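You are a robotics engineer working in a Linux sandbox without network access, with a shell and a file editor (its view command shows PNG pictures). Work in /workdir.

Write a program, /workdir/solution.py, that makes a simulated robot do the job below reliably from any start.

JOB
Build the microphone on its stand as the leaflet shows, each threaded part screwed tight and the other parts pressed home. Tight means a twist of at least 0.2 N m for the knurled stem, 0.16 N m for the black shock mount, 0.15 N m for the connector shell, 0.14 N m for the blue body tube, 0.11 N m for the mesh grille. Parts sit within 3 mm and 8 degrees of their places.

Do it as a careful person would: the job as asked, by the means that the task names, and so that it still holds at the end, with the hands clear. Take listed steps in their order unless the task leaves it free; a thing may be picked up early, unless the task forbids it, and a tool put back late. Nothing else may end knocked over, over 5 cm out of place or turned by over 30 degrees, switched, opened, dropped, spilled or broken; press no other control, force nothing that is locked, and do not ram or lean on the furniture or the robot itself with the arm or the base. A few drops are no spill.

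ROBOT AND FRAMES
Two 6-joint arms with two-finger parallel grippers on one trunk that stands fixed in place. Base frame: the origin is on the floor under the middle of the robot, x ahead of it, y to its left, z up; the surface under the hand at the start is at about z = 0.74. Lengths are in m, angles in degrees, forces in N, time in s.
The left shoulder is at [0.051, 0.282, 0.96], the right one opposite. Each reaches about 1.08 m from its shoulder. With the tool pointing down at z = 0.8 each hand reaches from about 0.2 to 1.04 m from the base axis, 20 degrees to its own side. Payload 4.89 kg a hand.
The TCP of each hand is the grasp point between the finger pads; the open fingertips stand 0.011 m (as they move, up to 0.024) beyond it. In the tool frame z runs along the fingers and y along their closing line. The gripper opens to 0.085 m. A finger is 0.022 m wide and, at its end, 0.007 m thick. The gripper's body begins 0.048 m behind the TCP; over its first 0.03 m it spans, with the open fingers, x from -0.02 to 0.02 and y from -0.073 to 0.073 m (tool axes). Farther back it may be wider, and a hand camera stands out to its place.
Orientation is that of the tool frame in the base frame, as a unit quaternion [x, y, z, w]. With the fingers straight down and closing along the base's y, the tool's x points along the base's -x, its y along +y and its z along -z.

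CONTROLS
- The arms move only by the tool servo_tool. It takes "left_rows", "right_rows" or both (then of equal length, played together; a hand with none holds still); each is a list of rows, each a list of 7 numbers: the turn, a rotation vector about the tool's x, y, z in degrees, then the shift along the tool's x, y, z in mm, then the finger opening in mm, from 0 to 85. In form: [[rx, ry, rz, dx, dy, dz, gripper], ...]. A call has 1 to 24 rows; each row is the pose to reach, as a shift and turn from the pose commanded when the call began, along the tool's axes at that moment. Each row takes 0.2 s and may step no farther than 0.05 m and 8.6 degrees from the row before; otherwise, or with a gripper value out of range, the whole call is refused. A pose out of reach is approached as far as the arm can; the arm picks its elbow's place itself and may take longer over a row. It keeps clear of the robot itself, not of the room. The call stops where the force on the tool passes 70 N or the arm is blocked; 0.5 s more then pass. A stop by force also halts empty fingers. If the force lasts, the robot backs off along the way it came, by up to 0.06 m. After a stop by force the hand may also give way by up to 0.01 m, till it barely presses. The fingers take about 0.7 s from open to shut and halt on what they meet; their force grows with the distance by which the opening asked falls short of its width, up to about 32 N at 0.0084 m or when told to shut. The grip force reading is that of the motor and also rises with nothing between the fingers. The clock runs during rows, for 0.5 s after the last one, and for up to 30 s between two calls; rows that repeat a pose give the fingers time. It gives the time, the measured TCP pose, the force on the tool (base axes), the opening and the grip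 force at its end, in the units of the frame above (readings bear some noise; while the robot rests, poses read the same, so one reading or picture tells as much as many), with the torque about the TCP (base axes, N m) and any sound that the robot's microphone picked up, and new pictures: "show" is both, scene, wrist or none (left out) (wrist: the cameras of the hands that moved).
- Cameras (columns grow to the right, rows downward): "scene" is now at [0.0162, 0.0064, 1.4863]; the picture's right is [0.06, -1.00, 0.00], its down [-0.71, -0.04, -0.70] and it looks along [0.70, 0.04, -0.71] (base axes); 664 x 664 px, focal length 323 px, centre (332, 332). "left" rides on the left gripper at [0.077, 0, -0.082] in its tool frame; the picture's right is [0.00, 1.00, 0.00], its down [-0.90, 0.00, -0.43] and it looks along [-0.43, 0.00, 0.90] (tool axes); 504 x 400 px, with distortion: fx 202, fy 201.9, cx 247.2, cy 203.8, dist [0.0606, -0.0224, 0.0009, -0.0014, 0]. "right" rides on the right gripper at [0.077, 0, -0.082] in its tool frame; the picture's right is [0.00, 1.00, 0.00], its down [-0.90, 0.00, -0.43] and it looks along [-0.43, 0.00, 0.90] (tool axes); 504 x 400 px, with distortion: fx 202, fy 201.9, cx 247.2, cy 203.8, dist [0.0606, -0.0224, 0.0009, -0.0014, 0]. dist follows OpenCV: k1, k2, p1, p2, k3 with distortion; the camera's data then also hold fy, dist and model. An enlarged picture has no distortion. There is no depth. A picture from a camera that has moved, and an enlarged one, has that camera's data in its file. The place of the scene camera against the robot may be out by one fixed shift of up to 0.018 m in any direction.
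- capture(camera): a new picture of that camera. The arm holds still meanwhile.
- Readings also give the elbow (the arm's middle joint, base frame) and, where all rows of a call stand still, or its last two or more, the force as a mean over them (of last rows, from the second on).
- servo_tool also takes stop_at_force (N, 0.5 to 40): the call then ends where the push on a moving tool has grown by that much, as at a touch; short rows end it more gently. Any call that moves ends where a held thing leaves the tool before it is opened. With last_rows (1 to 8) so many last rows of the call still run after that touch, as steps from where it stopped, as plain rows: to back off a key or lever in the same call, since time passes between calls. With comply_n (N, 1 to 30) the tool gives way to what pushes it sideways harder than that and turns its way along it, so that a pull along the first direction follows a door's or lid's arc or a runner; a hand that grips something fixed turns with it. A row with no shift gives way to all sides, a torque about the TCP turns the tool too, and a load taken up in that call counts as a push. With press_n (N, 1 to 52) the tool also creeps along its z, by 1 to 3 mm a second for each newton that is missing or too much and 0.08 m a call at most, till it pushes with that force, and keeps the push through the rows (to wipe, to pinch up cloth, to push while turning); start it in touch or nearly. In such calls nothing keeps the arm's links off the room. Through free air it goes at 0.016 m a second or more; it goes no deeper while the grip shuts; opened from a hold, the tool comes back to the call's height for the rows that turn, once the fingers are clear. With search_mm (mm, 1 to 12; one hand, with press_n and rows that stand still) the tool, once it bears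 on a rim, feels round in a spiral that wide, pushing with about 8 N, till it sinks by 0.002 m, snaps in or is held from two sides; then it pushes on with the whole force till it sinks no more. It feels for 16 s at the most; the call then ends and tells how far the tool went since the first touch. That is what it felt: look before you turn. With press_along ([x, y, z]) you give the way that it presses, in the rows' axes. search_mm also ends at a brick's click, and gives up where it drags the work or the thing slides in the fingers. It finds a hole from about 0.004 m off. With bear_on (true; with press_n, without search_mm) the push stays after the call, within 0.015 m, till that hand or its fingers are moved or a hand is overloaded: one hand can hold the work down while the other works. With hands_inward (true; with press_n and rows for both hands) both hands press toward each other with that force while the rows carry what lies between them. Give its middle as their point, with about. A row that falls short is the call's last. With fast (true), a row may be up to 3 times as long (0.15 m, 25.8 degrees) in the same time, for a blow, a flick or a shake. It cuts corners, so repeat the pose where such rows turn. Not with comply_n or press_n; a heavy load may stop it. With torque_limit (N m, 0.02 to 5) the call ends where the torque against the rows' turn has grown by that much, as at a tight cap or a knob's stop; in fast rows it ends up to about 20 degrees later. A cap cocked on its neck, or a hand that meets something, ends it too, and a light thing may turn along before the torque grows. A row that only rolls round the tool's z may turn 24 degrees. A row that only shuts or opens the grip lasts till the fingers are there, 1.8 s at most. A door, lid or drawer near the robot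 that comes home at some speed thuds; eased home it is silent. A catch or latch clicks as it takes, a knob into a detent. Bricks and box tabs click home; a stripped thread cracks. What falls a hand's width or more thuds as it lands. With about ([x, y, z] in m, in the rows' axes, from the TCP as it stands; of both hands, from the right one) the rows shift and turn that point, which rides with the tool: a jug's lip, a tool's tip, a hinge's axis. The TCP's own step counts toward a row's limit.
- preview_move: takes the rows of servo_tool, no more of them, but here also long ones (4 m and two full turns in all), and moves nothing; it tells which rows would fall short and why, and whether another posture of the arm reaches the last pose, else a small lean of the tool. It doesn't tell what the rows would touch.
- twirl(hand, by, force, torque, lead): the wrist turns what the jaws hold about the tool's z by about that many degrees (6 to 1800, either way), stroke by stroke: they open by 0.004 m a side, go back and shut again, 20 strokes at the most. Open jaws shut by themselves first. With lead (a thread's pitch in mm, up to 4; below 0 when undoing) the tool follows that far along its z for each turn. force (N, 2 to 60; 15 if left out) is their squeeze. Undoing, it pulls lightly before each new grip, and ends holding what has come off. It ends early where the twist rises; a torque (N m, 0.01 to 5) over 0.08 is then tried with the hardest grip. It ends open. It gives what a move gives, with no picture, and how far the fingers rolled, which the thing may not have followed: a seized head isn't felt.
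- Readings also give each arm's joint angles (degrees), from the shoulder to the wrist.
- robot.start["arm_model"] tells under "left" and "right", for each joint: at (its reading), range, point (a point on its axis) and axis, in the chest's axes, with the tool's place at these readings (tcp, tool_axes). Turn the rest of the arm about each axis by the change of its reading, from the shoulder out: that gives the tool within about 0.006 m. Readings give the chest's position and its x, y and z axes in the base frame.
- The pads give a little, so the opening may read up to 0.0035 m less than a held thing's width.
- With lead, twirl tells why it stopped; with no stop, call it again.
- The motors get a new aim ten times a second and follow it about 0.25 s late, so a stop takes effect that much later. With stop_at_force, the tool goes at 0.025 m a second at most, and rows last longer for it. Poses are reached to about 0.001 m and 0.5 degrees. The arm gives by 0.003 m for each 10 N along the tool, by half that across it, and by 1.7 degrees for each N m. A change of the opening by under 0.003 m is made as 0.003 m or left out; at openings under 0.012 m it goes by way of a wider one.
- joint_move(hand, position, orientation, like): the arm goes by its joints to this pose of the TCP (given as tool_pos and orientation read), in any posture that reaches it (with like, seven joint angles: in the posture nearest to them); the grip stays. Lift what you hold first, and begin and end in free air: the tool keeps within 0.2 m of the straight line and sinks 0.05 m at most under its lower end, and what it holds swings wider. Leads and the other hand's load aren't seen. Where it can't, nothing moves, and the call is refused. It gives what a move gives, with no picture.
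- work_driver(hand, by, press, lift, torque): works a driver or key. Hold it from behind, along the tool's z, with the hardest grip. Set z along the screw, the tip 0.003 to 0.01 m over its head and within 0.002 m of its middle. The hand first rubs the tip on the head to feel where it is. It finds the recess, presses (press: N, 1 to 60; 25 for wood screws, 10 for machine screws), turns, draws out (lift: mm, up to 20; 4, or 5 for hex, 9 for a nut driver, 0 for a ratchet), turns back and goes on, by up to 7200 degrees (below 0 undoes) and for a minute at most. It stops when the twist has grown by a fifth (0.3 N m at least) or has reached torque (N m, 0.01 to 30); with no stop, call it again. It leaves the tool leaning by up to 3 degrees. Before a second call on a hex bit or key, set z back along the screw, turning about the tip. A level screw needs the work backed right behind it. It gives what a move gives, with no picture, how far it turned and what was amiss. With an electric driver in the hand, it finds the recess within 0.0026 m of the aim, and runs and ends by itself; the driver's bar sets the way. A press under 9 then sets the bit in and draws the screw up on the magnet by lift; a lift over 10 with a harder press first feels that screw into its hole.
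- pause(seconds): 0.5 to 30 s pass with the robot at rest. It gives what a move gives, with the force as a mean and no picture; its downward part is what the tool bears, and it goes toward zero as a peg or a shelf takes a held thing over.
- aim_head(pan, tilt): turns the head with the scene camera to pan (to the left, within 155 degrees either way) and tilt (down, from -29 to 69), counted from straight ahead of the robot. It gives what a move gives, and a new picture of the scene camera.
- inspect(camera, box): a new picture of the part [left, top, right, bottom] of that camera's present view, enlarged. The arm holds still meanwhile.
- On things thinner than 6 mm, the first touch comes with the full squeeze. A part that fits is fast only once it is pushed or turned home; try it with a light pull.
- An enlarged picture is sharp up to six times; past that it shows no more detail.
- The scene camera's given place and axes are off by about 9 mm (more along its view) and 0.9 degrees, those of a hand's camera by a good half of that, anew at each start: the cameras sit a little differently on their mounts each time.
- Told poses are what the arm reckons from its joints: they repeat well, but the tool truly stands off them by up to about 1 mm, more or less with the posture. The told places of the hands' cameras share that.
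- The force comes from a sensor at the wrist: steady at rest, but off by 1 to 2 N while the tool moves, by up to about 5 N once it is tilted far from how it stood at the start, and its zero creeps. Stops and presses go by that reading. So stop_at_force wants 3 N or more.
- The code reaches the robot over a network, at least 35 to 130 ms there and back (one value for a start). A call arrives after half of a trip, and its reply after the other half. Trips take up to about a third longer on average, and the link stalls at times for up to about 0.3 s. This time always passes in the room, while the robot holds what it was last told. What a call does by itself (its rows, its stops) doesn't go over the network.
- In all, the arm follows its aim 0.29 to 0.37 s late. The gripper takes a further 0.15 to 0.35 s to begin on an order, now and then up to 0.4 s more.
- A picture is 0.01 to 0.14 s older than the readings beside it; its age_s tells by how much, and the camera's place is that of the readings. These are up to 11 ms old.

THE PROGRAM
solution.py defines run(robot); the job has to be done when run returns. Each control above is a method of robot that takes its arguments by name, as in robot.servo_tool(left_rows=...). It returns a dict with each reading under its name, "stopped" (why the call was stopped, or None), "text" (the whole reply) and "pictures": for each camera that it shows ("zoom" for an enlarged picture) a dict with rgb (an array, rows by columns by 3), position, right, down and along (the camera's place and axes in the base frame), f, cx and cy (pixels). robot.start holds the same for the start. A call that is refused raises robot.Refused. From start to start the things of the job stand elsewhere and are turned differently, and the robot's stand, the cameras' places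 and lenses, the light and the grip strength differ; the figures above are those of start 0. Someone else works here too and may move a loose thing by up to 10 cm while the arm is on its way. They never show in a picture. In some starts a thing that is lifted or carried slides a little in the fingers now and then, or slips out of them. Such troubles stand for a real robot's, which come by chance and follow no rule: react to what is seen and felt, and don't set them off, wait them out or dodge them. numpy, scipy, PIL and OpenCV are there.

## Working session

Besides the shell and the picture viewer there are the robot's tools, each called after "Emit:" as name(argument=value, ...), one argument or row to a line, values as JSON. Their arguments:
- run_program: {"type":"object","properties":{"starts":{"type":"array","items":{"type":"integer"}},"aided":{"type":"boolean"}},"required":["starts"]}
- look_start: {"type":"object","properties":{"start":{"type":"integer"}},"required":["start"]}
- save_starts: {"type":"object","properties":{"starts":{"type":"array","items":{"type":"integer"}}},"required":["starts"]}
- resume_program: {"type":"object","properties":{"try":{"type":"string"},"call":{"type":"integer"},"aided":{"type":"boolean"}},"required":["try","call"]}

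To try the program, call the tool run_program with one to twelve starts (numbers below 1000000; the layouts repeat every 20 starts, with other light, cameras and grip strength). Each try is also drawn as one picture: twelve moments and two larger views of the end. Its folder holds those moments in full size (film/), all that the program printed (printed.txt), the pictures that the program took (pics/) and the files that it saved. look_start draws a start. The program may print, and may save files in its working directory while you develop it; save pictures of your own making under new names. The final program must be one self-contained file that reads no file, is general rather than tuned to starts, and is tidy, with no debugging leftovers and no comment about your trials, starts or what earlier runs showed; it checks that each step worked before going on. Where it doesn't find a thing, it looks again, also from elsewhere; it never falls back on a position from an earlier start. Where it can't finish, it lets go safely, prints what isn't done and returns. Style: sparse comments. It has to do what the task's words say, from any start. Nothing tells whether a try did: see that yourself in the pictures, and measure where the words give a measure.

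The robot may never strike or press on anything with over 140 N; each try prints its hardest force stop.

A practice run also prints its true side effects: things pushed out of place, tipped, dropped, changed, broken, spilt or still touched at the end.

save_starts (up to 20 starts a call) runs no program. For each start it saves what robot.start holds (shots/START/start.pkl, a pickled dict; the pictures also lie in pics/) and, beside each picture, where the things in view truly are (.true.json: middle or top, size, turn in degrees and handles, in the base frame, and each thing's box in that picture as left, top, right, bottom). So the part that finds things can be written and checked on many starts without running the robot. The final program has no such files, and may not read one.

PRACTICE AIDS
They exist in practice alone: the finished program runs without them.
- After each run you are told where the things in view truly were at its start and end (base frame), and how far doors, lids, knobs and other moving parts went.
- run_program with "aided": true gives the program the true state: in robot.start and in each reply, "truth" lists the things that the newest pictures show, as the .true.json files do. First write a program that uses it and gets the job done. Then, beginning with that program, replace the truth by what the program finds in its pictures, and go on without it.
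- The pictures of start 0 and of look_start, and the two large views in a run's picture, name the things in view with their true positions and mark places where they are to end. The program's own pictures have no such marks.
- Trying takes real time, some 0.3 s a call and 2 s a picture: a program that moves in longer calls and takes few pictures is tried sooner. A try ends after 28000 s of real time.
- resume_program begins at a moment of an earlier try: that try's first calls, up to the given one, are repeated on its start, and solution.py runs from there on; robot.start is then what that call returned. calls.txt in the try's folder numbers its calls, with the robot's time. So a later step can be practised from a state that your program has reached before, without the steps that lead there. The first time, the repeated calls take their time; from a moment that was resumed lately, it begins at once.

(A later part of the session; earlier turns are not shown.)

```bash
cd /workdir/runs; ls; for r in 050_start0; do echo == $r; grep -v "hop\|yaws\|hold\|find " $r/log.txt | cut -c1-190 | head -150; done
```

```text
001_start0
003_start0
004_start0
005_start12
006_start18
007_start18
008_start18
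009_start18
010_start18
011_start18
012_start18
013_start18
013_start3
014_start18
015_start18
016_start18
017_start18
018_start18
019_start18
020_start18
021_start18
022_start18
023_start18
024_start18
025_start18
026_start18
027_start18
028_start18
029_start18
030_start18
031_start18
032_start18
033_start18
034_start18
035_start18
036_start18
037_start100
037_start102
037_start104
037_start107
038_start201
038_start203
038_start204
038_start205
038_start206
038_start208
038_start209
038_start211
038_start214
038_start217
039_start18
040_start18
041_start0
041_start18
041_start5
041_start7
042_start12
042_start14
042_start25
042_start5
043_start25
043_start45
043_start5
044_start2
045_start0
045_start18
045_start3
045_start5
046_start18
047_start18
048_start18
049_start18
050_start0
050_start18
050_start3
050_start5
== 050_start0
  33    68 calibrated left [ 3.37  0.18 11.36] [ 0.43  0.47 -0.24] m[0.78 0.74 0.62 0.56 0.84 0.77] err [ 0.33 -0.03] yaw 0.1 mat [ 69.    97.42 114.35]
  57   121 calibrated right [ 2.36  1.4  -1.77] [-0.16  0.16 -0.07] m[0.78 0.74 0.62 0.57 0.76 0.78] err [0.38 0.4 ] yaw 0.2 mat [ 66.05  94.88 114.79]
  60   154 surveyed; missing []
  60   154 ===== damper cpu 51
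  68   177 sight left circuit board m[0.63 0.61] [1.36 1.37] err [ 0.59 -0.04 -0.01] tilt 92/92 yaw 0.3
  68   177 shift circuit board left cost 3.0 lean 42->50 tilt 0 w30 to [0.5  0.08]
  77   198 took circuit board w30.1 f 30.9 marks 582 err [-0.29  0.23  0.03] tilt 92/94 yaw 0.4
  82   208   SLID 0.44/0.47 [0.27 0.   0.3 ] 0.0 err [ 0.22 -0.06  0.99] tilt 0/2 yaw 1.8
  96   238 sight left stem m[0.59 0.53] [0.62 0.64] err [ 0.    0.22 -0.  ] tilt 90/90
  96   238 shift stem left cost 3.1 lean 40->50 tilt 0 w26 to [0.5  0.18]
 104   256 took stem w25.6 f 31.7 marks 576 err [0.43 0.38 0.1 ] tilt 90/90
 109   266   SLID 0.26/0.41 [1.29 0.   1.53] 0.0 err [1.53 0.94 0.65] tilt 0/0
 125   310 sight left tube m[0.68 0.68] [1.35 1.44] err [-0.14  0.55  0.9 ] tilt 90/89
 125   310 shift tube left cost 4.3 lean 42->50 tilt 0 w48 to [ 0.67 -0.18]
 134   335 took tube w48.0 f 31.9 marks 712 err [-0.08  0.27  0.98] tilt 90/90
 139   348   SLID 0.32/0.37 [0.13 0.   1.19] 0.0 err [ 0.63  0.08 -0.52] tilt 0/1
 153   375 stack left m[0.63 0.65] err [0.38 0.03] yaw 0.2
 160   387 sight left damper m[0.87 0.78] [1.77 1.82] err [ 0.09  0.16 -0.4 ] tilt 0/0
 168   399 took damper w38.7 f 24.4 marks 540 err [-0.01 -0.36  0.2 ] tilt 0/0
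 172   405   hover m[0.69] [ 0.25  0.18 -0.  ]
 174   406   SLID 0.52/0.53 [ 0.   0.  -0.4] 0.0 err [-0.33  0.45  0.9 ] tilt 0/0
 186   428  . servo {'press_n': 14}   z44.3 F [-3.6, 2.0, 16.0] tz 0.02 j6 19.8 w41.9
 197   446 upright damper m[0.71 0.75] err [0.36 0.22 0.42] tilt 0/0 over seat [ 0.22 -0.18]
 197   446 ===== stem cpu 99
 204   457 stack left m[0.74 0.67] err [0.42 0.23] yaw 0.4
 211   470 sight left stem m[0.57 0.61] [0.48 0.5 ] err [0.48 0.61 0.  ] tilt 0/0
 219   481 took stem w25.9 f 31.7 marks 600 err [0.38 0.61 0.  ] tilt 0/0
 223   488   hover m[0.75] [ 0.2  -0.45  0.  ]
 235   503   SLID 0.52/0.54 [-0.   0.  -0.4] 0.0 err [-0.4   0.47  0.3 ] tilt 0/0
 253   600  . servo {'torque_limit': 0.16}   z60.2 F [0.7, -0.4, 0.3] tz 0.03 j6 44.5 w25.6
 258   611  . servo {'torque_limit': 0.16}   z61.1 F [0.0, -0.3, 0.4] tz 0.03 j6 44.4 w25.6
 263   621  . servo {'torque_limit': 0.16}  stopped in row 14  z60.8 F [-0.9, 0.3, 2.0] tz -0.12 j6 88.9 w25.3
 268   634  . servo {'torque_limit': 0.42}   z60.7 F [-0.5, -0.3, 0.2] tz 0.36 j6 117.0 w25.6
 273   639  . servo {'torque_limit': 0.16}  stopped in row 2 ( z60.8 F [-0.1, -0.2, 0.2] tz -0.21 j6 140.0 w25.9
 278   651  . servo {'torque_limit': 0.42}   z60.8 F [0.3, -0.3, -0.1] tz 0.33 j6 117.4 w25.6
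 283   656  . servo {'torque_limit': 0.16}  stopped in row 2 ( z60.8 F [0.5, -0.4, 0.3] tz -0.2 j6 140.1 w25.9
 288   668  . servo {'torque_limit': 0.42}   z60.9 F [0.1, -0.1, 0.1] tz 0.3 j6 117.6 w25.6
 293   672  . servo {'torque_limit': 0.16}  stopped in row 2 ( z60.9 F [0.6, -0.3, 0.1] tz -0.16 j6 140.2 w25.6
 298   682  . servo {'torque_limit': 0.42}   z61.0 F [-0.5, -0.2, 0.2] tz 0.27 j6 117.7 w25.6
 311   701 upright stem m[0.62 0.65] err [ 0.51 -0.04  0.37] tilt 0/0 over seat [ 0.19 -0.13]
 311   701 ===== mount cpu 102
 318   712 stack left m[0.66 0.7 ] err [0.3  0.11] yaw 0.0
 325   725 sight left mount m[0.47 0.46] [0.73 0.77] err [ 0.36 -0.07  0.2 ] tilt 0/0
 333   736 took mount w53.1 f 27.8 marks 2094 err [ 0.11 -0.05 -0.8 ] tilt 1/0
 334   738 !! in touch the mount slipped out of the fingers ['touch', 'servo', 'fail']
 342   742 surveyed; missing []
 349   758 stack left m[0.61 0.65] err [0.49 0.26] yaw 0.1
 357   774 sight left mount m[0.46 0.45] [0.84 0.86] err [0.34 0.14 0.2 ] tilt 0/0
 365   785 took mount w53.1 f 27.6 marks 2097 err [ 0.81 -0.13 -0.8 ] tilt 0/0
 367   790  . STOP stopped in row 8 (left hand): the held thing left the tool; the commanded pose is now the measured one [-0.4, -0.4, 0.1]
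 367   790 !! in build_in the mount slipped out of the fingers ['build_in', 'mate', 'travel', 'follow', 'servo', 'fail']
 375   794 surveyed; missing []
 382   810 stack left m[0.63 0.63] err [0.43 0.28] yaw 0.1
 389   825 sight left mount m[0.5  0.41] [0.87 0.86] err [0.62 0.05 0.2 ] tilt 0/0
 397   836 took mount w54.1 f 29.9 marks 2160 err [-0.15  0.24 -0.7 ] tilt 0/0
 401   843   hover m[0.68] [ 0.04 -0.14 -0.  ]
 431   990  . servo {'torque_limit': 0.16}   z101.6 F [1.2, 6.0, 0.6] tz -0.01 j6 -175.7 w53.1
 436  1003  . servo {'torque_limit': 0.16}   z101.6 F [-4.1, 7.1, 1.9] tz 0.06 j6 -175.8 w54.1
 441  1012  . servo {'torque_limit': 0.16}  stopped in row 10  z102.1 F [1.4, 0.1, 0.6] tz -0.17 j6 -113.7 w54.7
 446  1022  . servo {'torque_limit': 0.45}  stopped in row 21  z102.8 F [1.2, 0.2, 0.9] tz -0.03 j6 -103.6 w54.7
 451  1028  . servo {'torque_limit': 0.45}  stopped in row 4 ( z103.1 F [0.9, 0.1, 0.2] tz -0.27 j6 -86.0 w53.1
 464  1046 upright mount m[0.45 0.48] err [ 0.54  0.08 -0.27] tilt 1/0 over seat [ 0.16 -0.17]
 464  1046 ===== shell cpu 112
 471  1058 stack left m[0.55 0.45] err [0.8  0.16] yaw -0.3
 478  1070 sight left shell m[0.68 0.67] [1.39 1.39] err [ 0.22  0.39 -0.6 ] tilt 0/0
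 486  1081 took shell w48.0 f 30.6 marks 1536 err [ 0.06  0.57 -0.5 ] tilt 0/0
 490  1089   hover m[0.58] [-0.01 -0.08  0.  ]
 502  1105   SLID 0.56/0.59 [-0.   0.   0.4] 0.0 err [ 0.34  0.53 -0.6 ] tilt 0/0
 520  1203  . servo {'torque_limit': 0.16}   z111.2 F [-0.8, 3.5, 0.2] tz 0.05 j6 -46.1 w48.0
 525  1215  . servo {'torque_limit': 0.16}   z111.2 F [-0.8, 2.9, 0.1] tz 0.04 j6 -45.9 w47.7
 530  1224  . servo {'torque_limit': 0.16}  stopped in row 9 ( z111.3 F [-0.3, 1.4, 0.2] tz -0.17 j6 16.5 w46.7
 535  1232  . servo {'torque_limit': 0.5}  stopped in row 19  z111.4 F [0.4, 0.1, 0.0] tz -0.18 j6 33.9 w46.4
 540  1238  . servo {'torque_limit': 0.5}  stopped in row 3 ( z111.6 F [0.0, 0.2, 0.0] tz -0.23 j6 49.5 w48.0
 553  1256 upright shell m[0.7  0.63] err [ 0.54 -0.    0.08] tilt 0/0 over seat [ 0.23 -0.32]
 553  1256 ===== transformer cpu 115
 560  1268 stack left m[0.59 0.63] err [0.46 0.05] yaw -0.1
 560  1268 foot left err [0.46 0.05] yaw -0.1
 567  1281 stack left m[0.59 0.53] err [0.58 0.07] yaw -0.1
 574  1294 sight left transformer m[0.67 0.63] [1.31 1.39] err [ 0.1  -0.07  0.25] tilt 0/0 yaw -0.0
 582  1304 took transformer w33.6 f 29.5 marks 585 err [-0.15  0.02 -0.65] tilt 0/0 yaw 0.5
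 583  1306 !! in touch the transformer slipped out of the fingers ['touch', 'servo', 'fail']
 591  1310 surveyed; missing []
 598  1329 stack left m[0.59 0.61] err [0.62 0.07] yaw 0.3
 598  1329 foot left err [0.62 0.07] yaw 0.3
 605  1342 stack left m[0.53 0.57] err [0.48 0.01] yaw -0.5
 613  1358 sight left transformer m[0.65 0.67] [1.29 1.44] err [ 0.4  -0.25  0.25] tilt 0/0 yaw 0.0
 621  1369 took transformer w33.6 f 30.4 marks 570 err [ 0.27  0.1  -0.65] tilt 0/0 yaw 0.6
 627  1384   hover m[0.61] [ 0.12 -0.09 -0.  ]
 629  1386   SLID 0.29/0.39 [0.01 0.   3.6 ] 0.0 err [ 0.27 -0.56 -0.95] tilt 0/0 yaw 0.6
 638  1400  . servo {'press_n': 20.0} ['heard: snap']  z137.3 F [-3.1, 2.2, 17.4] tz 0.03 j6 4.1 w33.6
 641  1406  . servo {'press_n': 26}   z131.6 F [-1.5, -0.4, 25.4] tz -0.01 j6 4.0 w33.6
 652  1424 upright transformer m[0.61 0.6 ] err [0.49 0.3  0.46] tilt 0/0 yaw 0.2 over seat [ 0.33 -0.09]
 652  1424 ===== circuit board cpu 125
 659  1437 stack left m[0.61 0.57] err [ 0.38 -0.02] yaw -0.2
 659  1437 foot left err [ 0.38 -0.02] yaw -0.2
 666  1449 stack left m[0.58 0.57] err [0.39 0.17] yaw 0.1
 673  1462 sight left circuit board m[0.5  0.53] [0.97 0.97] err [-0.37  0.07  0.5 ] tilt 0/0 yaw -1.0
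 681  1474 took circuit board w1.6 f 25.7 marks 651 err [ 0.53 -0.58 -0.6 ] tilt 0/0 yaw -0.0
 685  1481   hover m[0.62] [ 0.15 -0.17  0.  ]
 696  1497  . servo {'press_n': 20.0} ['heard: snap']  z183.7 F [-2.2, 1.4, 19.1] tz 0.04 j6 19.9 w1.6
 699  1503  . servo {'press_n': 26}   z183.4 F [-4.0, 1.0, 27.3] tz 0.03 j6 19.9 w1.6
 710  1522 upright circuit board m[0.59 0.6 ] err [ 0.61 -0.23  0.42] tilt 0/0 yaw 0.2 over seat [0.36 0.22]
 710  1522 ===== tube cpu 129
 719  1544 stack right m[0.53 0.51] err [0.25 0.21] yaw 0.0
 726  1558 sight right tube m[0.52 0.57] [0.64 0.67] err [-0.31  0.36  0.4 ] tilt 0/0
 734  1568 took tube w46.4 f 28.0 marks 2265 err [-0.25  0.36  0.4 ] tilt 0/0
 738  1576   hover m[0.65] [-0.1   0.64  0.  ]
 768  1692  . servo {'torque_limit': 0.16}   z179.5 F [0.2, -0.8, 0.5] tz 0.02 j6 7.3 w46.4
 773  1704  . servo {'torque_limit': 0.16}   z179.5 F [0.9, -0.8, 0.8] tz 0.02 j6 7.4 w47.2
 778  1714  . servo {'torque_limit': 0.16}  stopped in row 10  z180.0 F [0.4, -0.6, 0.6] tz -0.2 j6 -52.7 w48.0
 783  1724  . servo {'torque_limit': 0.36}  stopped in row 15  z180.1 F [0.9, -0.2, 0.1] tz -0.07 j6 -76.2 w48.0
 788  1729  . servo {'torque_limit': 0.36}  stopped in row 3 ( z180.3 F [0.8, -0.3, 0.6] tz -0.04 j6 -88.2 w46.4
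 801  1748 upright tube m[0.55 0.54] err [0.17 0.43 0.22] tilt 0/0 over seat [ 0.56 -0.18]
 801  1748 ===== deck cpu 133
 808  1761 sight right deck m[0.71 0.64] [1.08 1.12] err [ 0.34  0.85 -0.5 ] tilt 0/0
 808  1761 shift deck right cost 1.2 lean 10->10 tilt 0 w22 to [ 0.67 -0.22]
 816  1775 took deck w21.6 f 32.1 marks 693 err [ 0.69  0.6  -0.  ] tilt 0/0
 836  1814 stack left m[0.58 0.6 ] err [ 0.58 -0.21] yaw -0.5
 843  1827 sight left deck m[0.63 0.7 ] [1.15 1.24] err [-0.17  0.11 -0.5 ] tilt 0/0
 851  1838 took deck w21.6 f 29.4 marks 765 err [ 0.37  0.12 -0.  ] tilt 1/0
 856  1850   hover m[0.58] [-0.27  0.14 -0.  ]
 858  1851   SLID 0.66/0.68 [ 0.01  0.   -0.8 ] 0.0 err [-0.05  0.52  1.2 ] tilt 0/1
 871  1871  . servo {'press_n': 26} ['heard: snap']  z216.6 F [-1.3, 1.3, 25.4] tz 0.05 j6 -86.1 w21.6
 882  1889 upright deck m[0.73 0.63] err [ 0.76 -0.06 -0.38] tilt 0/0 over seat [0.24 0.12]
 882  1889 ===== capsule cpu 141
 891  1912 sight right capsule m[0.62 0.7 ] [1.52 1.53] err [0.12 0.53 0.37] tilt 95/95 yaw -0.1
 891  1912 shift capsule right cost 6.0 lean 6->6 tilt 95 w32 to [0.5 0.1]
 899  1928 took capsule w31.7 f 28.2 marks 960 err [0.24 0.44 0.38] tilt 95/94 yaw 0.1
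 904  1941   SLID 0.66/0.69 [-0.04  0.   -0.4 ] 0.0 err [-0.63  0.3   0.87] tilt 95/94 yaw 0.4
 919  1970 sight left capsule m[0.71 0.71] [1.54 1.61] err [0.35 0.36 0.37] tilt 95/95 yaw -0.5
 919  1970 shift capsule left cost 4.1 lean 45->50 tilt 0 w32 to [0.5  0.12]
 927  1986 took capsule w32.0 f 28.4 marks 822 err [0.68 0.36 0.37] tilt 95/95 yaw -0.2
 932  1996   SLID 0.29/0.32 [-0.61  0.   -0.51] 0.0 err [ 0.53 -0.52  0.52] tilt 0/1 yaw -0.8
 946  2024 stack left m[0.63 0.61] err [ 0.31 -0.02] yaw -0.3
 946  2024 foot left err [ 0.31 -0.02] yaw -0.3
 953  2036 stack left m[0.67 0.67] err [0.44 0.04] yaw 0.8
 960  2049 sight left capsule m[0.64 0.56] [1.14 1.12] err [-0.23  0.21 -0.  ] tilt 0/0 yaw -1.7
 968  2061 took capsule w8.8 f 31.9 marks 180 err [-0.23  0.15  0.  ] tilt 0/1 yaw -0.6
 972  2068   hover m[0.71] [-0.02  0.14 -0.  ]
 983  2082  . servo {'press_n': 13.0}   z249.1 F [-2.0, 0.8, 11.9] tz 0.01 j6 20.5 w9.1
 989  2091  . servo {'press_n': 20} ['heard: snap']  z245.4 F [-2.8, 0.8, 20.4] tz 0.0 j6 20.5 w9.1
1000  2110 upright capsule m[0.65 0.75] err [-0.4  -0.15 -2.23] tilt 6/0 yaw 1.1 over seat [ 1.24 -2.13]
1000  2110 !! in build_in it sits 1.2 mm beside and -2.1 mm above its place ['build_in', 'verify']
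1009  2118 surveyed; missing []
1017  2139 stack left m[0.63 0.63] err [0.45 0.13] yaw -0.0
1017  2139 foot left err [0.45 0.13] yaw -0.0
1024  2157 stack left m[0.73 0.58] err [0.54 0.09] yaw -0.5
1031  2168 upright capsule m[0.62 0.67] err [ 1.43 -0.18  0.07] tilt 8/0 yaw 1.2 over seat [3.93 0.29]
1039  2179 took capsule w9.1 f 31.7 marks 234 err [ 1.44 -0.05  0.17] tilt 8/0 yaw 0.2
1040  2182  . servo  ['heard: pop']  z274.8 F [-0.4, -0.1, -0.4] tz -0.01 j6 22.7 w9.1
```

```bash
cd /workdir/runs; sed -n '/===== grille/,$p' 050_start18/log.txt | cut -c1-190; echo; sed -n '/===== pop/,$p' 050_start5/log.txt | cut -c1-190
```

```text
 985  2077 ===== grille cpu 138
 993  2094 sight right grille m[0.65 0.68] [0.88 0.9 ] err [0.83 0.39 0.25] tilt 90/90
 993  2094 shift grille right cost 3.8 lean 52->40 tilt 0 w50 to [ 0.62 -0.26]
1002  2115 took grille w49.5 f 35.5 marks 471 err [ 1.77 -0.01  0.41] tilt 90/91
1007  2128   SLID 0.31/0.41 [-2.06  0.    2.45] 0.0 err [ 0.79  0.05 -3.6 ] tilt 0/1
1021  2156 stack right m[0.6  0.57] err [0.89 0.82] yaw -0.4
1028  2168 sight right grille m[0.71 0.64] [0.78 0.79] err [ 1.75 -0.07 -0.25] tilt 0/0
1036  2178 took grille w49.2 f 33.8 marks 999 err [ 0.72 -0.09 -0.25] tilt 0/0
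1040  2186   hover m[0.73] [ 0.08 -0.   -0.  ]
1042  2188   SLID 0.54/0.58 [ 0.33  0.   -0.01] 1.0 err [-0.4   0.59 -0.34] tilt 1/0
1050  2201   hop [0.22 0.22 1.7 ] S [ 1.2 -1.   1.1]
1052  2202   hold 0.61/0.61 err [-0.15  0.03 -0.05] tilt 0/1
1054  2206   hop [-0.31  0.35  1.8 ] S [ 0.6 -0.4  1.2]
1056  2207   hold 0.61/0.61 err [0.45 0.03 0.05] tilt 0/1
1058  2212   hop [-0.61  0.15  1.7 ] S [ 1.1 -0.7  1.2]
1060  2213   hold 0.61/0.61 err [ 0.25  0.83 -0.05] tilt 0/1
1062  2217   hop [-0.71 -0.05  1.7 ] S [ 0.9 -1.1  0.9]
1064  2218   hold 0.60/0.61 err [ 0.04  0.67 -0.05] tilt 0/1
1066  2222   hop [ 0.59 -0.25  1.6 ] S [ 0.9 -1.   0.1]
1068  2223   SLID 0.59/0.60 [-0.01  0.   -0.4 ] 0.0 err [0.35 0.43 0.25] tilt 0/1
1070  2228   hop [-0.41 -0.45  2.  ] S [ 1.3 -1.   0.5]
1072  2229   hold 0.59/0.60 err [0.35 0.33 0.25] tilt 0/1
1074  2233   hop [ 0.49 -0.35  2.1 ] S [ 1.  -0.6  0.3]
1076  2234   hold 0.60/0.61 err [0.25 0.33 0.35] tilt 0/1
1078  2239   hop [ 0.19 -0.35  2.  ] S [ 1.1 -1.2  1.8]
1080  2240   hold 0.59/0.59 err [-0.07  0.27  0.25] tilt 0/1
1082  2245   hop [0.19 0.85 2.1 ] S [ 1.3 -1.1  0.3]
1084  2246   hold 0.59/0.60 err [-0.05  0.53  0.35] tilt 0/1
1086  2250   hop [ 0.79 -0.05  2.2 ] S [ 1.5 -1.1  1.1]
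1088  2251   hold 0.60/0.60 err [-0.45  0.63  0.45] tilt 0/1
1090  2256   hop [-0.31 -0.95  2.1 ] S [ 1.7 -1.   1. ]
1092  2257   hold 0.60/0.61 err [0.43 0.67 0.35] tilt 0/1
1094  2261   hop [0.69 0.25 2.1 ] S [ 0.6 -0.7  0.4]
1096  2262   hold 0.58/0.59 err [ 0.45 -0.07  0.35] tilt 0/1
1098  2266   hop [-0.74  1.22  1.8 ] S [ 1.3 -1.4  1.2]
1100  2268   hold 0.61/0.61 err [0.05 0.03 0.05] tilt 0/1
1102  2272   hop [ 0.09 -0.95  2.2 ] S [ 1.2 -0.7  1. ]
1104  2273   hold 0.59/0.60 err [-0.17  0.67  0.45] tilt 0/1
1106  2280   hop [-1.01  0.15 -1.2 ] S [ 1.6 -0.6  0.9]
1108  2283   hop [0.69 0.55 1.7 ] S [ 0.7 -1.1  0.9]
1110  2284   hold 0.59/0.60 err [ 0.43  0.17 -0.05] tilt 0/0
1112  2289   hop [ 0.79 -1.05  1.7 ] S [ 0.7 -0.6  0.5]
1114  2290   hold 0.59/0.60 err [ 0.53  0.57 -0.05] tilt 0/0
1116  2297   hop [-0.44  0.82 -1.5 ] S [ 0.7 -1.5  0.8]
1118  2300   hop [-1.22 -1.11  1.6 ] S [ 1.  -1.   0.6]
1120  2301   SLID 0.55/0.59 [ 0.33  0.   -0.01] 1.0 err [ 0.15  0.84 -0.14] tilt 1/0
1122  2305   hop [-1.61 -0.94  2.01] S [-0.2 -1.4  0.1]
1124  2306   SLID 0.60/0.62 [0.01 0.   0.4 ] 0.0 err [ 0.24  0.91 -0.14] tilt 0/1
1126  2311   hop [-0.51 -0.45  1.81] S [ 0.7 -1.3  1.5]
1128  2312   hold 0.59/0.59 err [0.34 0.51 0.06] tilt 0/1
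1130  2316   hop [ 0.39 -0.75  1.51] S [ 0.4 -1.2  0.3]
1132  2317   hold 0.57/0.59 err [ 0.24  0.11 -0.24] tilt 0/1
1134  2322   hop [ 0.79 -0.35  1.31] S [ 0.7 -0.8  0.5]
1136  2323   hold 0.60/0.60 err [ 0.64  0.51 -0.34] tilt 0/1
1138  2328   hop [ 1.29 -0.05  1.41] S [ 0.9 -1.5  0.6]
1140  2329   hold 0.60/0.61 err [ 0.14  0.81 -0.24] tilt 0/1
1142  2333   hop [0.19 1.05 1.51] S [ 1.3 -1.2  0.8]
1144  2334   hold 0.61/0.61 err [ 0.04 -0.09 -0.24] tilt 0/1
1147  2342   hop [-0.71 -0.05 -4.99]  [ 0.8 -0.9  0.4]
1149  2343   hold 0.60/0.60 err [ 0.14 -0.29  0.26] tilt 0/1
1167  2495  . servo {'torque_limit': 0.16}   z250.5 F [3.5, 1.3, 0.4] tz 0.02 j6 153.8 w49.5
1170  2500    yaws [('foot', -90.0), ('stem', 82.0), ('mount', -156.0), ('shell', 3.0), ('tube', -149.0), ('grille', 98.0)]
1172  2507  . servo {'torque_limit': 0.16}   z250.1 F [2.7, 1.2, 0.6] tz 0.02 j6 153.9 w49.5
1175  2511    yaws [('foot', -90.0), ('stem', 82.0), ('mount', -156.0), ('shell', 3.0), ('tube', -149.0), ('grille', 2.0)]
1177  2516  . servo {'torque_limit': 0.16}  stopped in row 11  z249.9 F [2.0, -0.2, -0.3] tz -0.17 j6 97.7 w50.2
1180  2519    yaws [('foot', -90.0), ('stem', 82.0), ('mount', -156.0), ('shell', 3.0), ('tube', -149.0), ('grille', -38.0)]
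1182  2525  . servo {'torque_limit': 0.3}  stopped in row 14  z250.3 F [0.9, -0.5, 0.3] tz 0.04 j6 69.0 w49.5
1185  2527    yaws [('foot', -90.0), ('stem', 81.0), ('mount', -156.0), ('shell', 3.0), ('tube', -149.0), ('grille', -49.0)]
1187  2530  . servo {'torque_limit': 0.3}  stopped in row 4 ( z250.9 F [1.6, -1.0, -0.5] tz 0.05 j6 60.8 w49.2
1190  2533    yaws [('foot', -90.0), ('stem', 81.0), ('mount', -156.0), ('shell', 3.0), ('tube', -149.0), ('grille', -49.0)]
1200  2549 upright grille m[0.79 0.75] err [ 0.56  0.87 -0.32] tilt 0/0 over seat [ 0.46 -1.07]
1200  2549 ===== pop screen cpu 155
1207  2562 stack right m[0.6  0.64] err [0.84 0.87] yaw -0.3
1207  2562 foot right err [0.84 0.87] yaw -0.3
1214  2579 !! in sight_stack the foot is not where it was ['sight_stack', 'lose']
1222  2583 surveyed; missing []
1230  2622 stack right m[0.64 0.58] err [0.98 0.92] yaw -141.7
1230  2622 foot right err [0.99 0.92] yaw 0.3
1238  2640 !! in sight_stack the foot is not where it was ['sight_stack', 'lose']
1246  2645   find foot 6 0.84 err [0.7  0.76] yaw -0.9
1246  2645 surveyed; missing []
1254  2684 stack right m[0.67 0.64] err [0.94 0.83] yaw 0.4
1254  2684 foot right err [0.94 0.83] yaw 0.5
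1262  2702 !! in sight_stack the foot is not where it was ['sight_stack', 'lose']
1270  2707   find foot 6 0.72 err [0.83 0.86] yaw -141.5
1270  2707 surveyed; missing []
1278  2746 stack right m[0.62 0.58] err [0.88 0.93] yaw -141.7
1278  2746 foot right err [0.89 0.94] yaw 0.4
1286  2764 !! in sight_stack the foot is not where it was ['sight_stack', 'lose']
1286  2764 GUARD
1286  2764 end cpu 223

1281  2817 ===== pop screen cpu 173
1290  2838 stack right m[0.7  0.65] err [-0.52 -0.93] yaw 0.6
1290  2838 foot right err [-0.52 -0.93] yaw 0.6
1296  2852 !! in sight_stack the foot is not where it was ['sight_stack', 'lose']
1296  2852 GUARD
1296  2852 end cpu 176
```

```bash
cd /workdir/runs; head -40 050_start3/log.txt | cut -c1-200; echo; grep -n "!!\|=====\|shift" 050_start5/log.txt | cut -c1-200; grep -c hop 050_start5/log.txt; sed -n '/===== grille/,/===== pop/p' 050_start5/log.txt | grep -v yaws| cut -c1-160
```

```text
  33    65 calibrated left [-1.32 -2.73 -4.61] [ 0.55 -0.28 -0.75] m[0.77 0.82 0.63 0.55 0.71 0.86] err [0.07 0.03] yaw -0.2 mat [ 84.23 100.94 116.42]
  57   118 calibrated right [-1.56 -1.2  -1.68] [-0.42  0.09  0.15] m[0.74 0.7  0.59 0.51 0.67 0.83] err [-0.16  0.31] yaw -0.3 mat [ 87.5  101.33 115.51]
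  57   118   find circuit board 6 0.63 err [-3.49 -0.13  6.99] tilt 92/76 yaw 2.1
  60   153   find grille 1 0.92 err [-0.17  0.13  0.25] tilt 90/90
  60   153 surveyed; missing []
  60   153 ===== damper cpu 56
  67   173 sight right circuit board m[0.62 0.46] [0.29 0.75] err [-0.12 -0.51  1.26] tilt 76/76 yaw -3.2
  67   173 shift circuit board right cost 4.4 lean 16->60 tilt 0 w30 to [ 0.58 -0.07]
  73   186 !! in take the fingers did not get hold of the circuit board ['take', 'fail']
  74   187  . servo  ['heard: thud']  z26.5 F [-0.5, -1.4, -0.2] tz -0.03 j6 -115.1 w27.6
  94   272   find circuit board 1 0.52 err [ 81.4  -52.06 771.5 ] tilt 0/92 yaw 72.9
  94   272    circuit board err [ 81.4  -52.06 771.5 ] tilt 0/92 yaw 72.9
  94   272 surveyed; missing []
 102   299 stack left m[0.63 0.59] err [-0.02 -0.03] yaw -0.1
 109   312 sight left damper m[0.91 0.84] [1.87 1.95] err [-0.13 -0.66 -0.4 ] tilt 0/0
 117   324 took damper w38.9 f 27.0 marks 543 err [-0.1  -0.62 -0.2 ] tilt 0/0
 121   331   hover m[0.77] [0.35 0.1  0.  ]
 123   332   SLID 0.56/0.60 [-0.   0.  -0.4] 0.0 err [ 0.66 -0.57  0.  ] tilt 0/0
 131   344   hop [-0.3  -0.63 -0.6 ] S [0.9 0.5 0.8]
 132   347  . servo {'press_n': 8.0}   z49.7 F [-0.1, -0.4, 0.3] tz 0.01 j6 -29.6 w41.5
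 135   350   hold 0.39/0.44 err [ 0.56 -0.17 -0.3 ] tilt 0/0
 137   354  . servo {'press_n': 14}   z43.9 F [-3.9, 3.1, 15.6] tz -0.01 j6 -29.7 w41.5
 148   374 upright damper m[0.73 0.78] err [ 0.49 -0.68  0.58] tilt 0/0 over seat [ 0.8  -0.02]
 148   374 ===== stem cpu 131
 155   387 sight left stem m[0.6  0.71] [0.87 0.88] err [ 0.02 -0.1  -0.  ] tilt 90/90
 155   387 shift stem left cost 3.1 lean 50->40 tilt 0 w26 to [0.48 0.39]
 163   405 took stem w25.6 f 34.1 marks 567 err [-0.3  -0.13 -0.02] tilt 90/90
 168   415   hold 0.52/0.54 err [ 0.17 -1.05  2.14] tilt 0/2
 182   441 stack left m[0.6  0.63] err [-0.37 -0.45] yaw 0.2
 189   454 sight left stem m[0.61 0.64] [0.75 0.79] err [ 0.59 -0.39  0.  ] tilt 0/0
 197   466 took stem w25.6 f 36.0 marks 597 err [ 0.77  0.21 -0.  ] tilt 0/0
 201   473   hover m[0.69] [0.68 0.38 0.  ]
 203   474   SLID 0.52/0.54 [-0.   0.  -0.4] 0.0 err [ 0.35 -0.46  0.5 ] tilt 0/0
 211   488   hop [-0.08  0.84 -4.2 ]  [ 0.1 -0.1 -0.7]
 213   489   hold 0.40/0.40 err [ 0.54 -0.66  0.8 ] tilt 0/0
 231   589  . servo {'torque_limit': 0.16}   z61.5 F [0.7, -0.8, 0.4] tz 0.04 j6 -110.7 w25.6
 234   594    yaws [('foot', -9.0), ('stem', -63.0)]
 236   601  . servo {'torque_limit': 0.16}   z61.4 F [0.5, -0.4, 0.6] tz 0.04 j6 -110.6 w25.6
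 239   605    yaws [('foot', -9.0), ('stem', -158.0)]
 241   611  . servo {'torque_limit': 0.16}  stopped in row 14  z61.4 F [1.2, -0.3, 0.4] tz -0.13 j6 -67.4 w25.6

5:  63   164 ===== damper cpu 58
7:  73   203 shift grille right cost 2.6 lean 40->50 tilt 0 w50 to [0.37 0.13]
19: 146   346 ===== stem cpu 80
21: 153   358 shift stem left cost 3.1 lean 40->50 tilt 0 w26 to [0.53 0.17]
25: 187   425 !! in sight the stem is not where it was ['sight', 'lose']
48: 284   705 ===== mount cpu 97
67: 373   922 ===== shell cpu 101
86: 462  1141 ===== transformer cpu 104
100: 524  1248 ===== circuit board cpu 108
102: 533  1270 shift circuit board right cost 5.9 lean 18->18 tilt 92 w30 to [ 0.69 -0.36]
106: 559  1316 shift circuit board right cost 4.0 lean 42->50 tilt 0 w30 to [ 0.68 -0.34]
120: 637  1461 ===== tube cpu 120
122: 644  1474 shift tube right cost 2.5 lean 40->50 tilt 0 w48 to [ 0.62 -0.31]
143: 753  1746 ===== deck cpu 135
153: 806  1838 ===== capsule cpu 138
155: 813  1853 shift capsule right cost 4.8 lean 5->5 tilt 95 w32 to [ 0.51 -0.21]
159: 839  1904 shift capsule right cost 4.3 lean 45->50 tilt 0 w32 to [ 0.52 -0.19]
174: 924  2063 !! in build_in it sits 2.8 mm beside and -2.2 mm above its place ['build_in', 'verify']
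240:1092  2389 !! in build_in it sits 3.8 mm beside and 1.3 mm above its place ['build_in', 'verify']
250:1142  2472 !! in build_in it sits 3.3 mm beside and 0.2 mm above its place ['build_in', 'verify']
260:1192  2553 ===== grille cpu 169
279:1281  2817 ===== pop screen cpu 173
282:1296  2852 !! in sight_stack the foot is not where it was ['sight_stack', 'lose']
37
1192  2553 ===== grille cpu 169
1199  2565 stack left m[0.63 0.61] err [-0.69 -0.85] yaw 0.5
1206  2581 sight left grille m[0.74 0.7 ] [0.87 0.93] err [ 0.04  0.29 -0.25] tilt 0/0
1214  2592 took grille w49.7 f 34.2 marks 1101 err [ 0.23  0.18 -0.05] tilt 0/0
1218  2600   hover m[0.69] [ 0.02 -0.03 -0.  ]
1220  2602   hold 0.59/0.59 err [-0.64 -0.14  0.15] tilt 0/0
1228  2619   hop [ 0.12  0.79 -3.8 ]  [ 0.8 -1.  -0.7]
1230  2620   hold 0.59/0.61 err [-0.33 -0.13 -0.55] tilt 0/1
1248  2762  . servo {'torque_limit': 0.16}   z250.2 F [0.9, 0.4, -1.1] tz 0.04 j6 -158.1 w49.1
1253  2774  . servo {'torque_limit': 0.16}   z250.3 F [-0.8, 2.7, -0.6] tz 0.05 j6 -158.1 w49.1
1258  2784  . servo {'torque_limit': 0.16}  stopped in row 11  z250.0 F [0.5, -0.3, -0.7] tz -0.15 j6 -101.0 w49.7
1263  2792  . servo {'torque_limit': 0.3}  stopped in row 13  z250.4 F [0.6, 0.1, -1.2] tz 0.01 j6 -72.3 w50.0
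1268  2798  . servo {'torque_limit': 0.3}  stopped in row 3 ( z250.7 F [0.7, -0.5, -0.7] tz 0.1 j6 -62.3 w49.7
1281  2817 upright grille m[0.8  0.79] err [-0.76 -0.62  0.47] tilt 0/0 over seat [ 0.18 -0.28]
1281  2817 ===== pop screen cpu 173
```

```bash
cd /workdir/runs; ls 050_start3/*.jpg | head -20; cat /workdir/dev/mock.py; cat /workdir/dev/vt.py; cat /workdir/dev/mont.py; ls /workdir/dev
```

```text
050_start3/o0033_cal.jpg
050_start3/o0057_cal.jpg
050_start3/o0067_sightcircuitboard.jpg
050_start3/o0102_stack.jpg
050_start3/o0109_sightdamper.jpg
050_start3/o0121_hover.jpg
050_start3/o0148_updamper.jpg
050_start3/o0155_sightstem.jpg
050_start3/o0182_stack.jpg
050_start3/o0189_sightstem.jpg
050_start3/o0201_hover.jpg
050_start3/o0289_upstem.jpg
050_start3/o0296_stack.jpg
050_start3/o0303_sightmount.jpg
050_start3/o0315_hover.jpg
050_start3/o0378_upmount.jpg
050_start3/o0385_stack.jpg
050_start3/o0392_sightshell.jpg
050_start3/o0404_hover.jpg
050_start3/o0467_upshell.jpg
from vt import *
KEYS={'foot':'foot','damper':'damper','stem':'stem','mount':'mount','shell':'shell','transformer':'transformer','circuit board':'circuit','tube':'tube','deck':'deck','capsule':'gold','grille':'grille','pop screen':'pop','bench':'work board'}
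def named(things): return {k:t for k,v in KEYS.items() for t in things if v in t['name']}
class Mock:
    def __init__(s,n): s.start=pickle.load(open(f'/workdir/shots/{n}/start.pkl','rb'))
def mock(n):
    W=World(Mock(n)); T={}
    for f in glob.glob(f'/workdir/shots/{n}/pics/*.true.json'): T.update(named(json.load(open(f))['things']))
    for s in SETS:
        if s%20==n: T={**{k:v for k,v in pickle.load(open(f'/workdir/data/{s}.pkl','rb'))[1].items() if v},**T}
    for k,o in OLD.items():
        if k not in T and o in T: T[k]=T[o]
    W.bench.T=pose([*T['bench']['centre'][:2],BOARD],turn(EZ,T['bench']['yaw']))
    for k,th in W.things.items():
        if k=='pop screen': th.T=W.bench.T@pose([*HOLDER*MM,.002]); continue
        if k not in T: print('  no truth',k); continue
        t=T[k]; tilt=STANCES[k][0]
        yaw=t['yaw']+(90 if k in('stem','tube','grille') else 0)
        th.T=shifted(th.resting(tilt,[yaw])[0],[*t['centre'][:2],BOARD])
        if t['tilt']==76: th.T=shifted(th.resting(76,[yaw])[0],[*t['centre'][:2],TABLE])
    for h in W.hands: h.aim=h.home
    return W,T
if __name__=='__main__':
  for n in map(int,sys.argv[1:]):
    W,T=mock(n); line=[]; t0=time.time()
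    for k in 'damper,stem,mount,shell,transformer,circuit board,tube,deck,capsule,grille'.split(','):
        th=W.things[k]
        if th.T is None: continue
        res='NONE'
        for i,h in enumerate(W.hands_for(th.centre())):
            opts=feasible(h,th,grasps(th))
            if th.tilt<5 and any(angle_between(axis_of(g.T),-EZ)<1 for g in opts): res='top'; break
            p=plan_move(h,th,0,opts)
            if p: res='up%d/%d'%(angle_between(axis_of(th.T@p[0].T),-EZ),p[0].cost*10); break
            p=plan_move(h,th,STANCES[k][0],opts)
            if p: res='MOVE%d'%(p[0].cost*10); break
        if res!='top': line.append(k[:4]+' '+res+"'"*i)
        del W.things[k]; W.stack.add(k,pose([0,0,{'damper':20,'stem':30,'mount':58,'shell':73,'transformer':108,'circuit board':124,'tube':101,'deck':182,'capsule':202,'grille':181}[k]*MM]))
    print(n,' | '.join(line),'%.0fs'%(time.time()-t0),flush=True)
def topview(W,spots=(),title=''):
    im=np.full((330,480,3),255,np.uint8); B=inv(W.bench.T); px=lambda P:((apply(B,P)[:,:2]*[1,-1]+[.48,.33])*500).astype(np.int32)
    cv2.polylines(im,[px(apply(W.bench.T,np.array([[x*.4,y*.265,0] for x,y in((1,1),(1,-1),(-1,-1),(-1,1))])))],1,(0,0,0))
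    for p,T in W.bench.placed()[1:]: cv2.polylines(im,[cv2.convexHull(px(apply(T,p.hull())))],1,(120,120,120))
    for th in W.known():
        cv2.fillPoly(im,[cv2.convexHull(px(apply(th.T,th.hull)))],(170,200,255) if th.tilt>10 else (200,200,200))
        a=px(apply(th.T,np.array([[0,0,0],[0,0,th.hull[:,2].max()]]))); cv2.arrowedLine(im,tuple(a[0]),tuple(a[1]),(255,0,0)); cv2.putText(im,th.name[:4],tuple(a[0]),0,.35,(0,0,0))
    for u in px(np.array(spots)) if len(spots) else (): cv2.circle(im,tuple(u),3,(0,160,0),-1)
    for h in W.hands:
        u=px((h.chain.base*h.chain.mirror)[None])[0]; cv2.circle(im,(int(u[0]),325),4,(0,0,255),-1)
    cv2.putText(im,title,(3,12),0,.45,(0,0,0)); return im
import sys,pickle,time,glob,json; sys.path.insert(0,'/workdir/dev')
from full import *
np.set_printoptions(precision=3,suppress=True,linewidth=200)
OLD={'circuit board':'pcb','pop screen':'pop','bench':'board'}
SETS=(100,102,107,201,203,204,205,206,208,209,211,214,217)
def load(s):
    L,T=pickle.load(open(f'/workdir/data/{s}.pkl','rb'))
    for p in L: p['rgb']=cv2.imdecode(p['png'],1)
    return L,{n:T.get(OLD.get(n,n)) for n in PIECES}
def fingers(tool,width):
    half,tip=width/2/MM,fingertip(width)/MM
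    return [(Box('black',(26,18,70),(0,s*(half+8),tip-34)),tool) for s in (-1,1)]
def draw(view,models,others=(),gain=1.6,zoom=1):
    raw=getattr(view,'raw',view.rgb)
    im=np.clip(255*(raw/255.)**(1/gain),0,255).astype(np.uint8)
    im=cv2.resize(im,None,fx=zoom,fy=zoom,interpolation=cv2.INTER_CUBIC)
    for m in models:
        if m.T is None: continue
        px=view.pixel(m.centre()); P,n,_=view.edges(m,m.T,max(5*px/zoom,m.reach/100),view.blockers+list(others))
        for u in view.project(P):
            u=(u+.5)*zoom-.5
            if np.abs(u).max()<5000: cv2.circle(im,tuple(np.round(u*16).astype(int)),10,(255,255,0),-1,cv2.LINE_AA,4)
    return im
def sheet(ims,cols,out='/tmp/m1.png'):
    h=max(i.shape[0] for i in ims); w=max(i.shape[1] for i in ims); rows=-(-len(ims)//cols)
    W=np.zeros((rows*h,cols*w,3),np.uint8)
    for k,i in enumerate(ims): W[k//cols*h:k//cols*h+i.shape[0],k%cols*w:k%cols*w+i.shape[1]]=i
    cv2.imwrite(out,W[...,::-1])
def mkview(p,eye):
    v=View(p,eye,fingers(p['tool'],p['width']) if p.get('tool') is not None else ()); v.raw=p['rgb']; return v
import sys,glob
from PIL import Image, ImageDraw
def mont(files,cols,out,size=None,gamma=1.0):
    ims=[Image.open(f).convert('RGB') for f in files]
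    w,h=size or (max(i.width for i in ims),max(i.height for i in ims))
    rows=(len(ims)+cols-1)//cols
    W=Image.new('RGB',(cols*w,rows*h))
    for k,(im,f) in enumerate(zip(ims,files)):
        if size:
            s=min(w/im.width,h/im.height); im=im.resize((int(im.width*s),int(im.height*s)),Image.LANCZOS)
        if gamma!=1: im=im.point([int(255*(i/255)**gamma) for i in range(256)]*3)
        ImageDraw.Draw(im).text((2,2),f.split('/')[-1],fill=(255,255,0))
        W.paste(im,((k%cols)*w,(k//cols)*h))
    W.save(out)
if __name__=='__main__':
    import argparse
    a=argparse.ArgumentParser(); a.add_argument('files',nargs='+'); a.add_argument('-c',type=int,default=3); a.add_argument('-o',default='/tmp/m.png'); a.add_argument('-s',type=int,nargs=2); a.add_argument('-g',type=float,default=1.0)
    a=a.parse_args(); mont(a.files,a.c,a.o,a.s,a.g)
__pycache__
ba.py
base.py
collect.py
dims.py
dry.py
ed.py
exp.py
full.py
mock.py
mont.py
pr.sh
t_all.py
t_bench.py
t_close.py
t_close2.py
t_crop.py
t_dbg.py
t_ends.py
t_feat.py
t_find.py
t_lr.py
t_parts.py
t_run.py
tiles.py
vt.py
why.py
wrap.py
```

```bash
cd /workdir/runs; python ../dev/mont.py 050_start3/o0067_sightcircuitboard.jpg 050_start5/o0924_upcapsule.jpg -c 1 -o /tmp/m.png; sed -n 20,32p 050_start5/log.txt | cut -c1-200; sed -n 163,200p 050_start5/log.txt | cut -c1-170
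```

```text
 153   358 sight left stem m[0.55 0.59] [0.71 0.72] err [-0.43 -0.16  0.  ] tilt 90/90
 153   358 shift stem left cost 3.1 lean 40->50 tilt 0 w26 to [0.53 0.17]
 161   375 took stem w25.7 f 37.0 marks 414 err [ 0.08 -1.01  0.1 ] tilt 90/90
 166   386   SLID 0.42/0.48 [-0.03  0.   -0.4 ] 0.0 err [0.11 1.07 0.23] tilt 0/1
 180   413 stack left m[0.75 0.78] err [-0.98 -0.33] yaw 0.3
 187   425 !! in sight the stem is not where it was ['sight', 'lose']
 195   431   find stem 6 0.69 err [-4.16 -2.71 -6.  ] tilt 90/0
 195   431    tube err [-0.58 -5.29 -0.1 ] tilt 90/90
 195   431    grille err [-4.07  0.22 -0.25] tilt 0/0
 195   431 surveyed; missing []
 202   454 stack left m[0.65 0.68] err [-0.95 -0.41] yaw 0.3
 209   466 sight left stem m[0.62 0.62] [0.64 0.65] err [ 0.03 -0.62  0.  ] tilt 0/0
 217   478 took stem w25.7 f 34.3 marks 591 err [-0.09 -0.63  0.  ] tilt 0/0
 869  1970 foot left err [ 0.11 -0.66] yaw 0.2
 876  1983 stack left m[0.66 0.71] err [ 0.13 -0.72] yaw 0.6
 883  1996 sight left capsule m[0.64 0.54] [1.28 1.35] err [-0.37 -0.15  0.  ] tilt 0/0 yaw 2.1
 891  2010 took capsule w9.2 f 36.7 marks 210 err [-0.29 -0.37 -0.1 ] tilt 0/0 yaw -0.2
 896  2020   hover m[0.64] [0.18 0.14 0.  ]
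 898  2022   hold 0.40/0.48 err [-0.27 -0.02  0.1 ] tilt 0/0 yaw -0.5
 906  2033   hop [ 0.43 -0.12  0.5 ] S [-0.5  0.5  3.6]
 907  2035  . servo {'press_n': 13.0}   z248.1 F [-0.7, 0.1, 11.7] tz 0.01 j6 117.3 w9.2
 910  2038   SLID 0.50/0.52 [-0.   0.   0.4] 0.0 err [ 0.34 -0.16 -0.1 ] tilt 0/0 yaw -0.5
 913  2044  . servo {'press_n': 20} ['heard: snap']  z244.4 F [-2.4, 2.1, 20.1] tz 0.02 j6 117.3 w9.2
 924  2063 upright capsule m[0.7 0.7] err [ 0.55 -1.25 -2.44] tilt 9/0 yaw 0.1 over seat [ 2.84 -2.17]
 924  2063 !! in build_in it sits 2.8 mm beside and -2.2 mm above its place ['build_in', 'verify']
 932  2066    grille err [-4.07  0.22 -0.25] tilt 0/0
 932  2066 surveyed; missing []
 939  2084 stack left m[0.57 0.58] err [ 0.17 -0.62] yaw 0.3
 939  2084 foot left err [ 0.17 -0.62] yaw 0.3
 946  2098 stack left m[0.65 0.7 ] err [ 0.17 -0.73] yaw 0.6
 953  2109 upright capsule m[0.69 0.68] err [ 0.41 -0.92 -1.94] tilt 9/0 yaw 0.1 over seat [ 3.08 -1.69]
 961  2121 took capsule w8.9 f 36.7 marks 207 err [-0.47 -0.93 -1.94] tilt 9/0 yaw -0.3
 962  2124  . servo  ['heard: pop']  z273.0 F [-0.3, -0.7, -0.7] tz 0.0 j6 121.4 w8.9
 965  2126   hover m[0.64] [ 0.14 -0.12  0.  ]
 967  2128   SLID 0.63/0.68 [-0.06  0.   -0.4 ] 0.0 err [-0.83 -1.46 -0.94] tilt 0/9 yaw 0.3
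 975  2140   hop [ 0.15  0.73 -0.84] S [ 0.2 -0.5  0.1]
 976  2143  . servo {'press_n': 13.0}   z251.7 F [-1.1, 0.4, 12.8] tz 0.02 j6 117.6 w8.9
 979  2150   hop [-0.94  0.13 -1.03] S [ 0.1 -0.3 -0.2]
 980  2152  . servo {'press_n': 13.325}   z251.5 F [-1.5, 0.5, 13.0] tz 0.01 j6 117.4 w9.2
 983  2159   hop [-0.14 -0.02 -0.94] S [ 0.6 -0.1  0.1]
 984  2161  . servo {'press_n': 13.65}   z251.6 F [0.5, 1.0, 13.0] tz 0.0 j6 117.2 w9.2
 987  2167   hop [ 0.31  0.38 -0.94] S [ 0.6 -0.4 -0.1]
 988  2170  . servo {'press_n': 13.975}   z251.6 F [-0.7, 1.1, 13.1] tz 0.0 j6 117.8 w9.2
 991  2176   hop [-0.08 -0.21 -0.83] S [ 0.6  0.  -0.2]
 992  2178  . servo {'press_n': 14.3}   z251.7 F [-1.4, 1.7, 14.5] tz 0.01 j6 117.5 w9.2
 995  2184   hop [ 0.37  0.03 -0.94] S [ 0.7 -0.1  0.5]
 996  2186  . servo {'press_n': 14.625}   z251.6 F [-1.4, 1.5, 15.1] tz 0.01 j6 117.9 w9.2
 999  2193   hop [ 0.02 -1.06 -0.84] S [ 0.3 -0.6  0.2]
1000  2195  . servo {'press_n': 14.95}   z251.7 F [-1.6, 1.0, 15.0] tz 0.02 j6 117.3 w9.2
1003  2202   hop [ 0.32 -0.06 -0.84] S [ 1.1 -0.7 -0.2]
1004  2204  . servo {'press_n': 15.275}   z251.7 F [-1.6, 0.8, 14.9] tz 0.0 j6 117.7 w9.2
```

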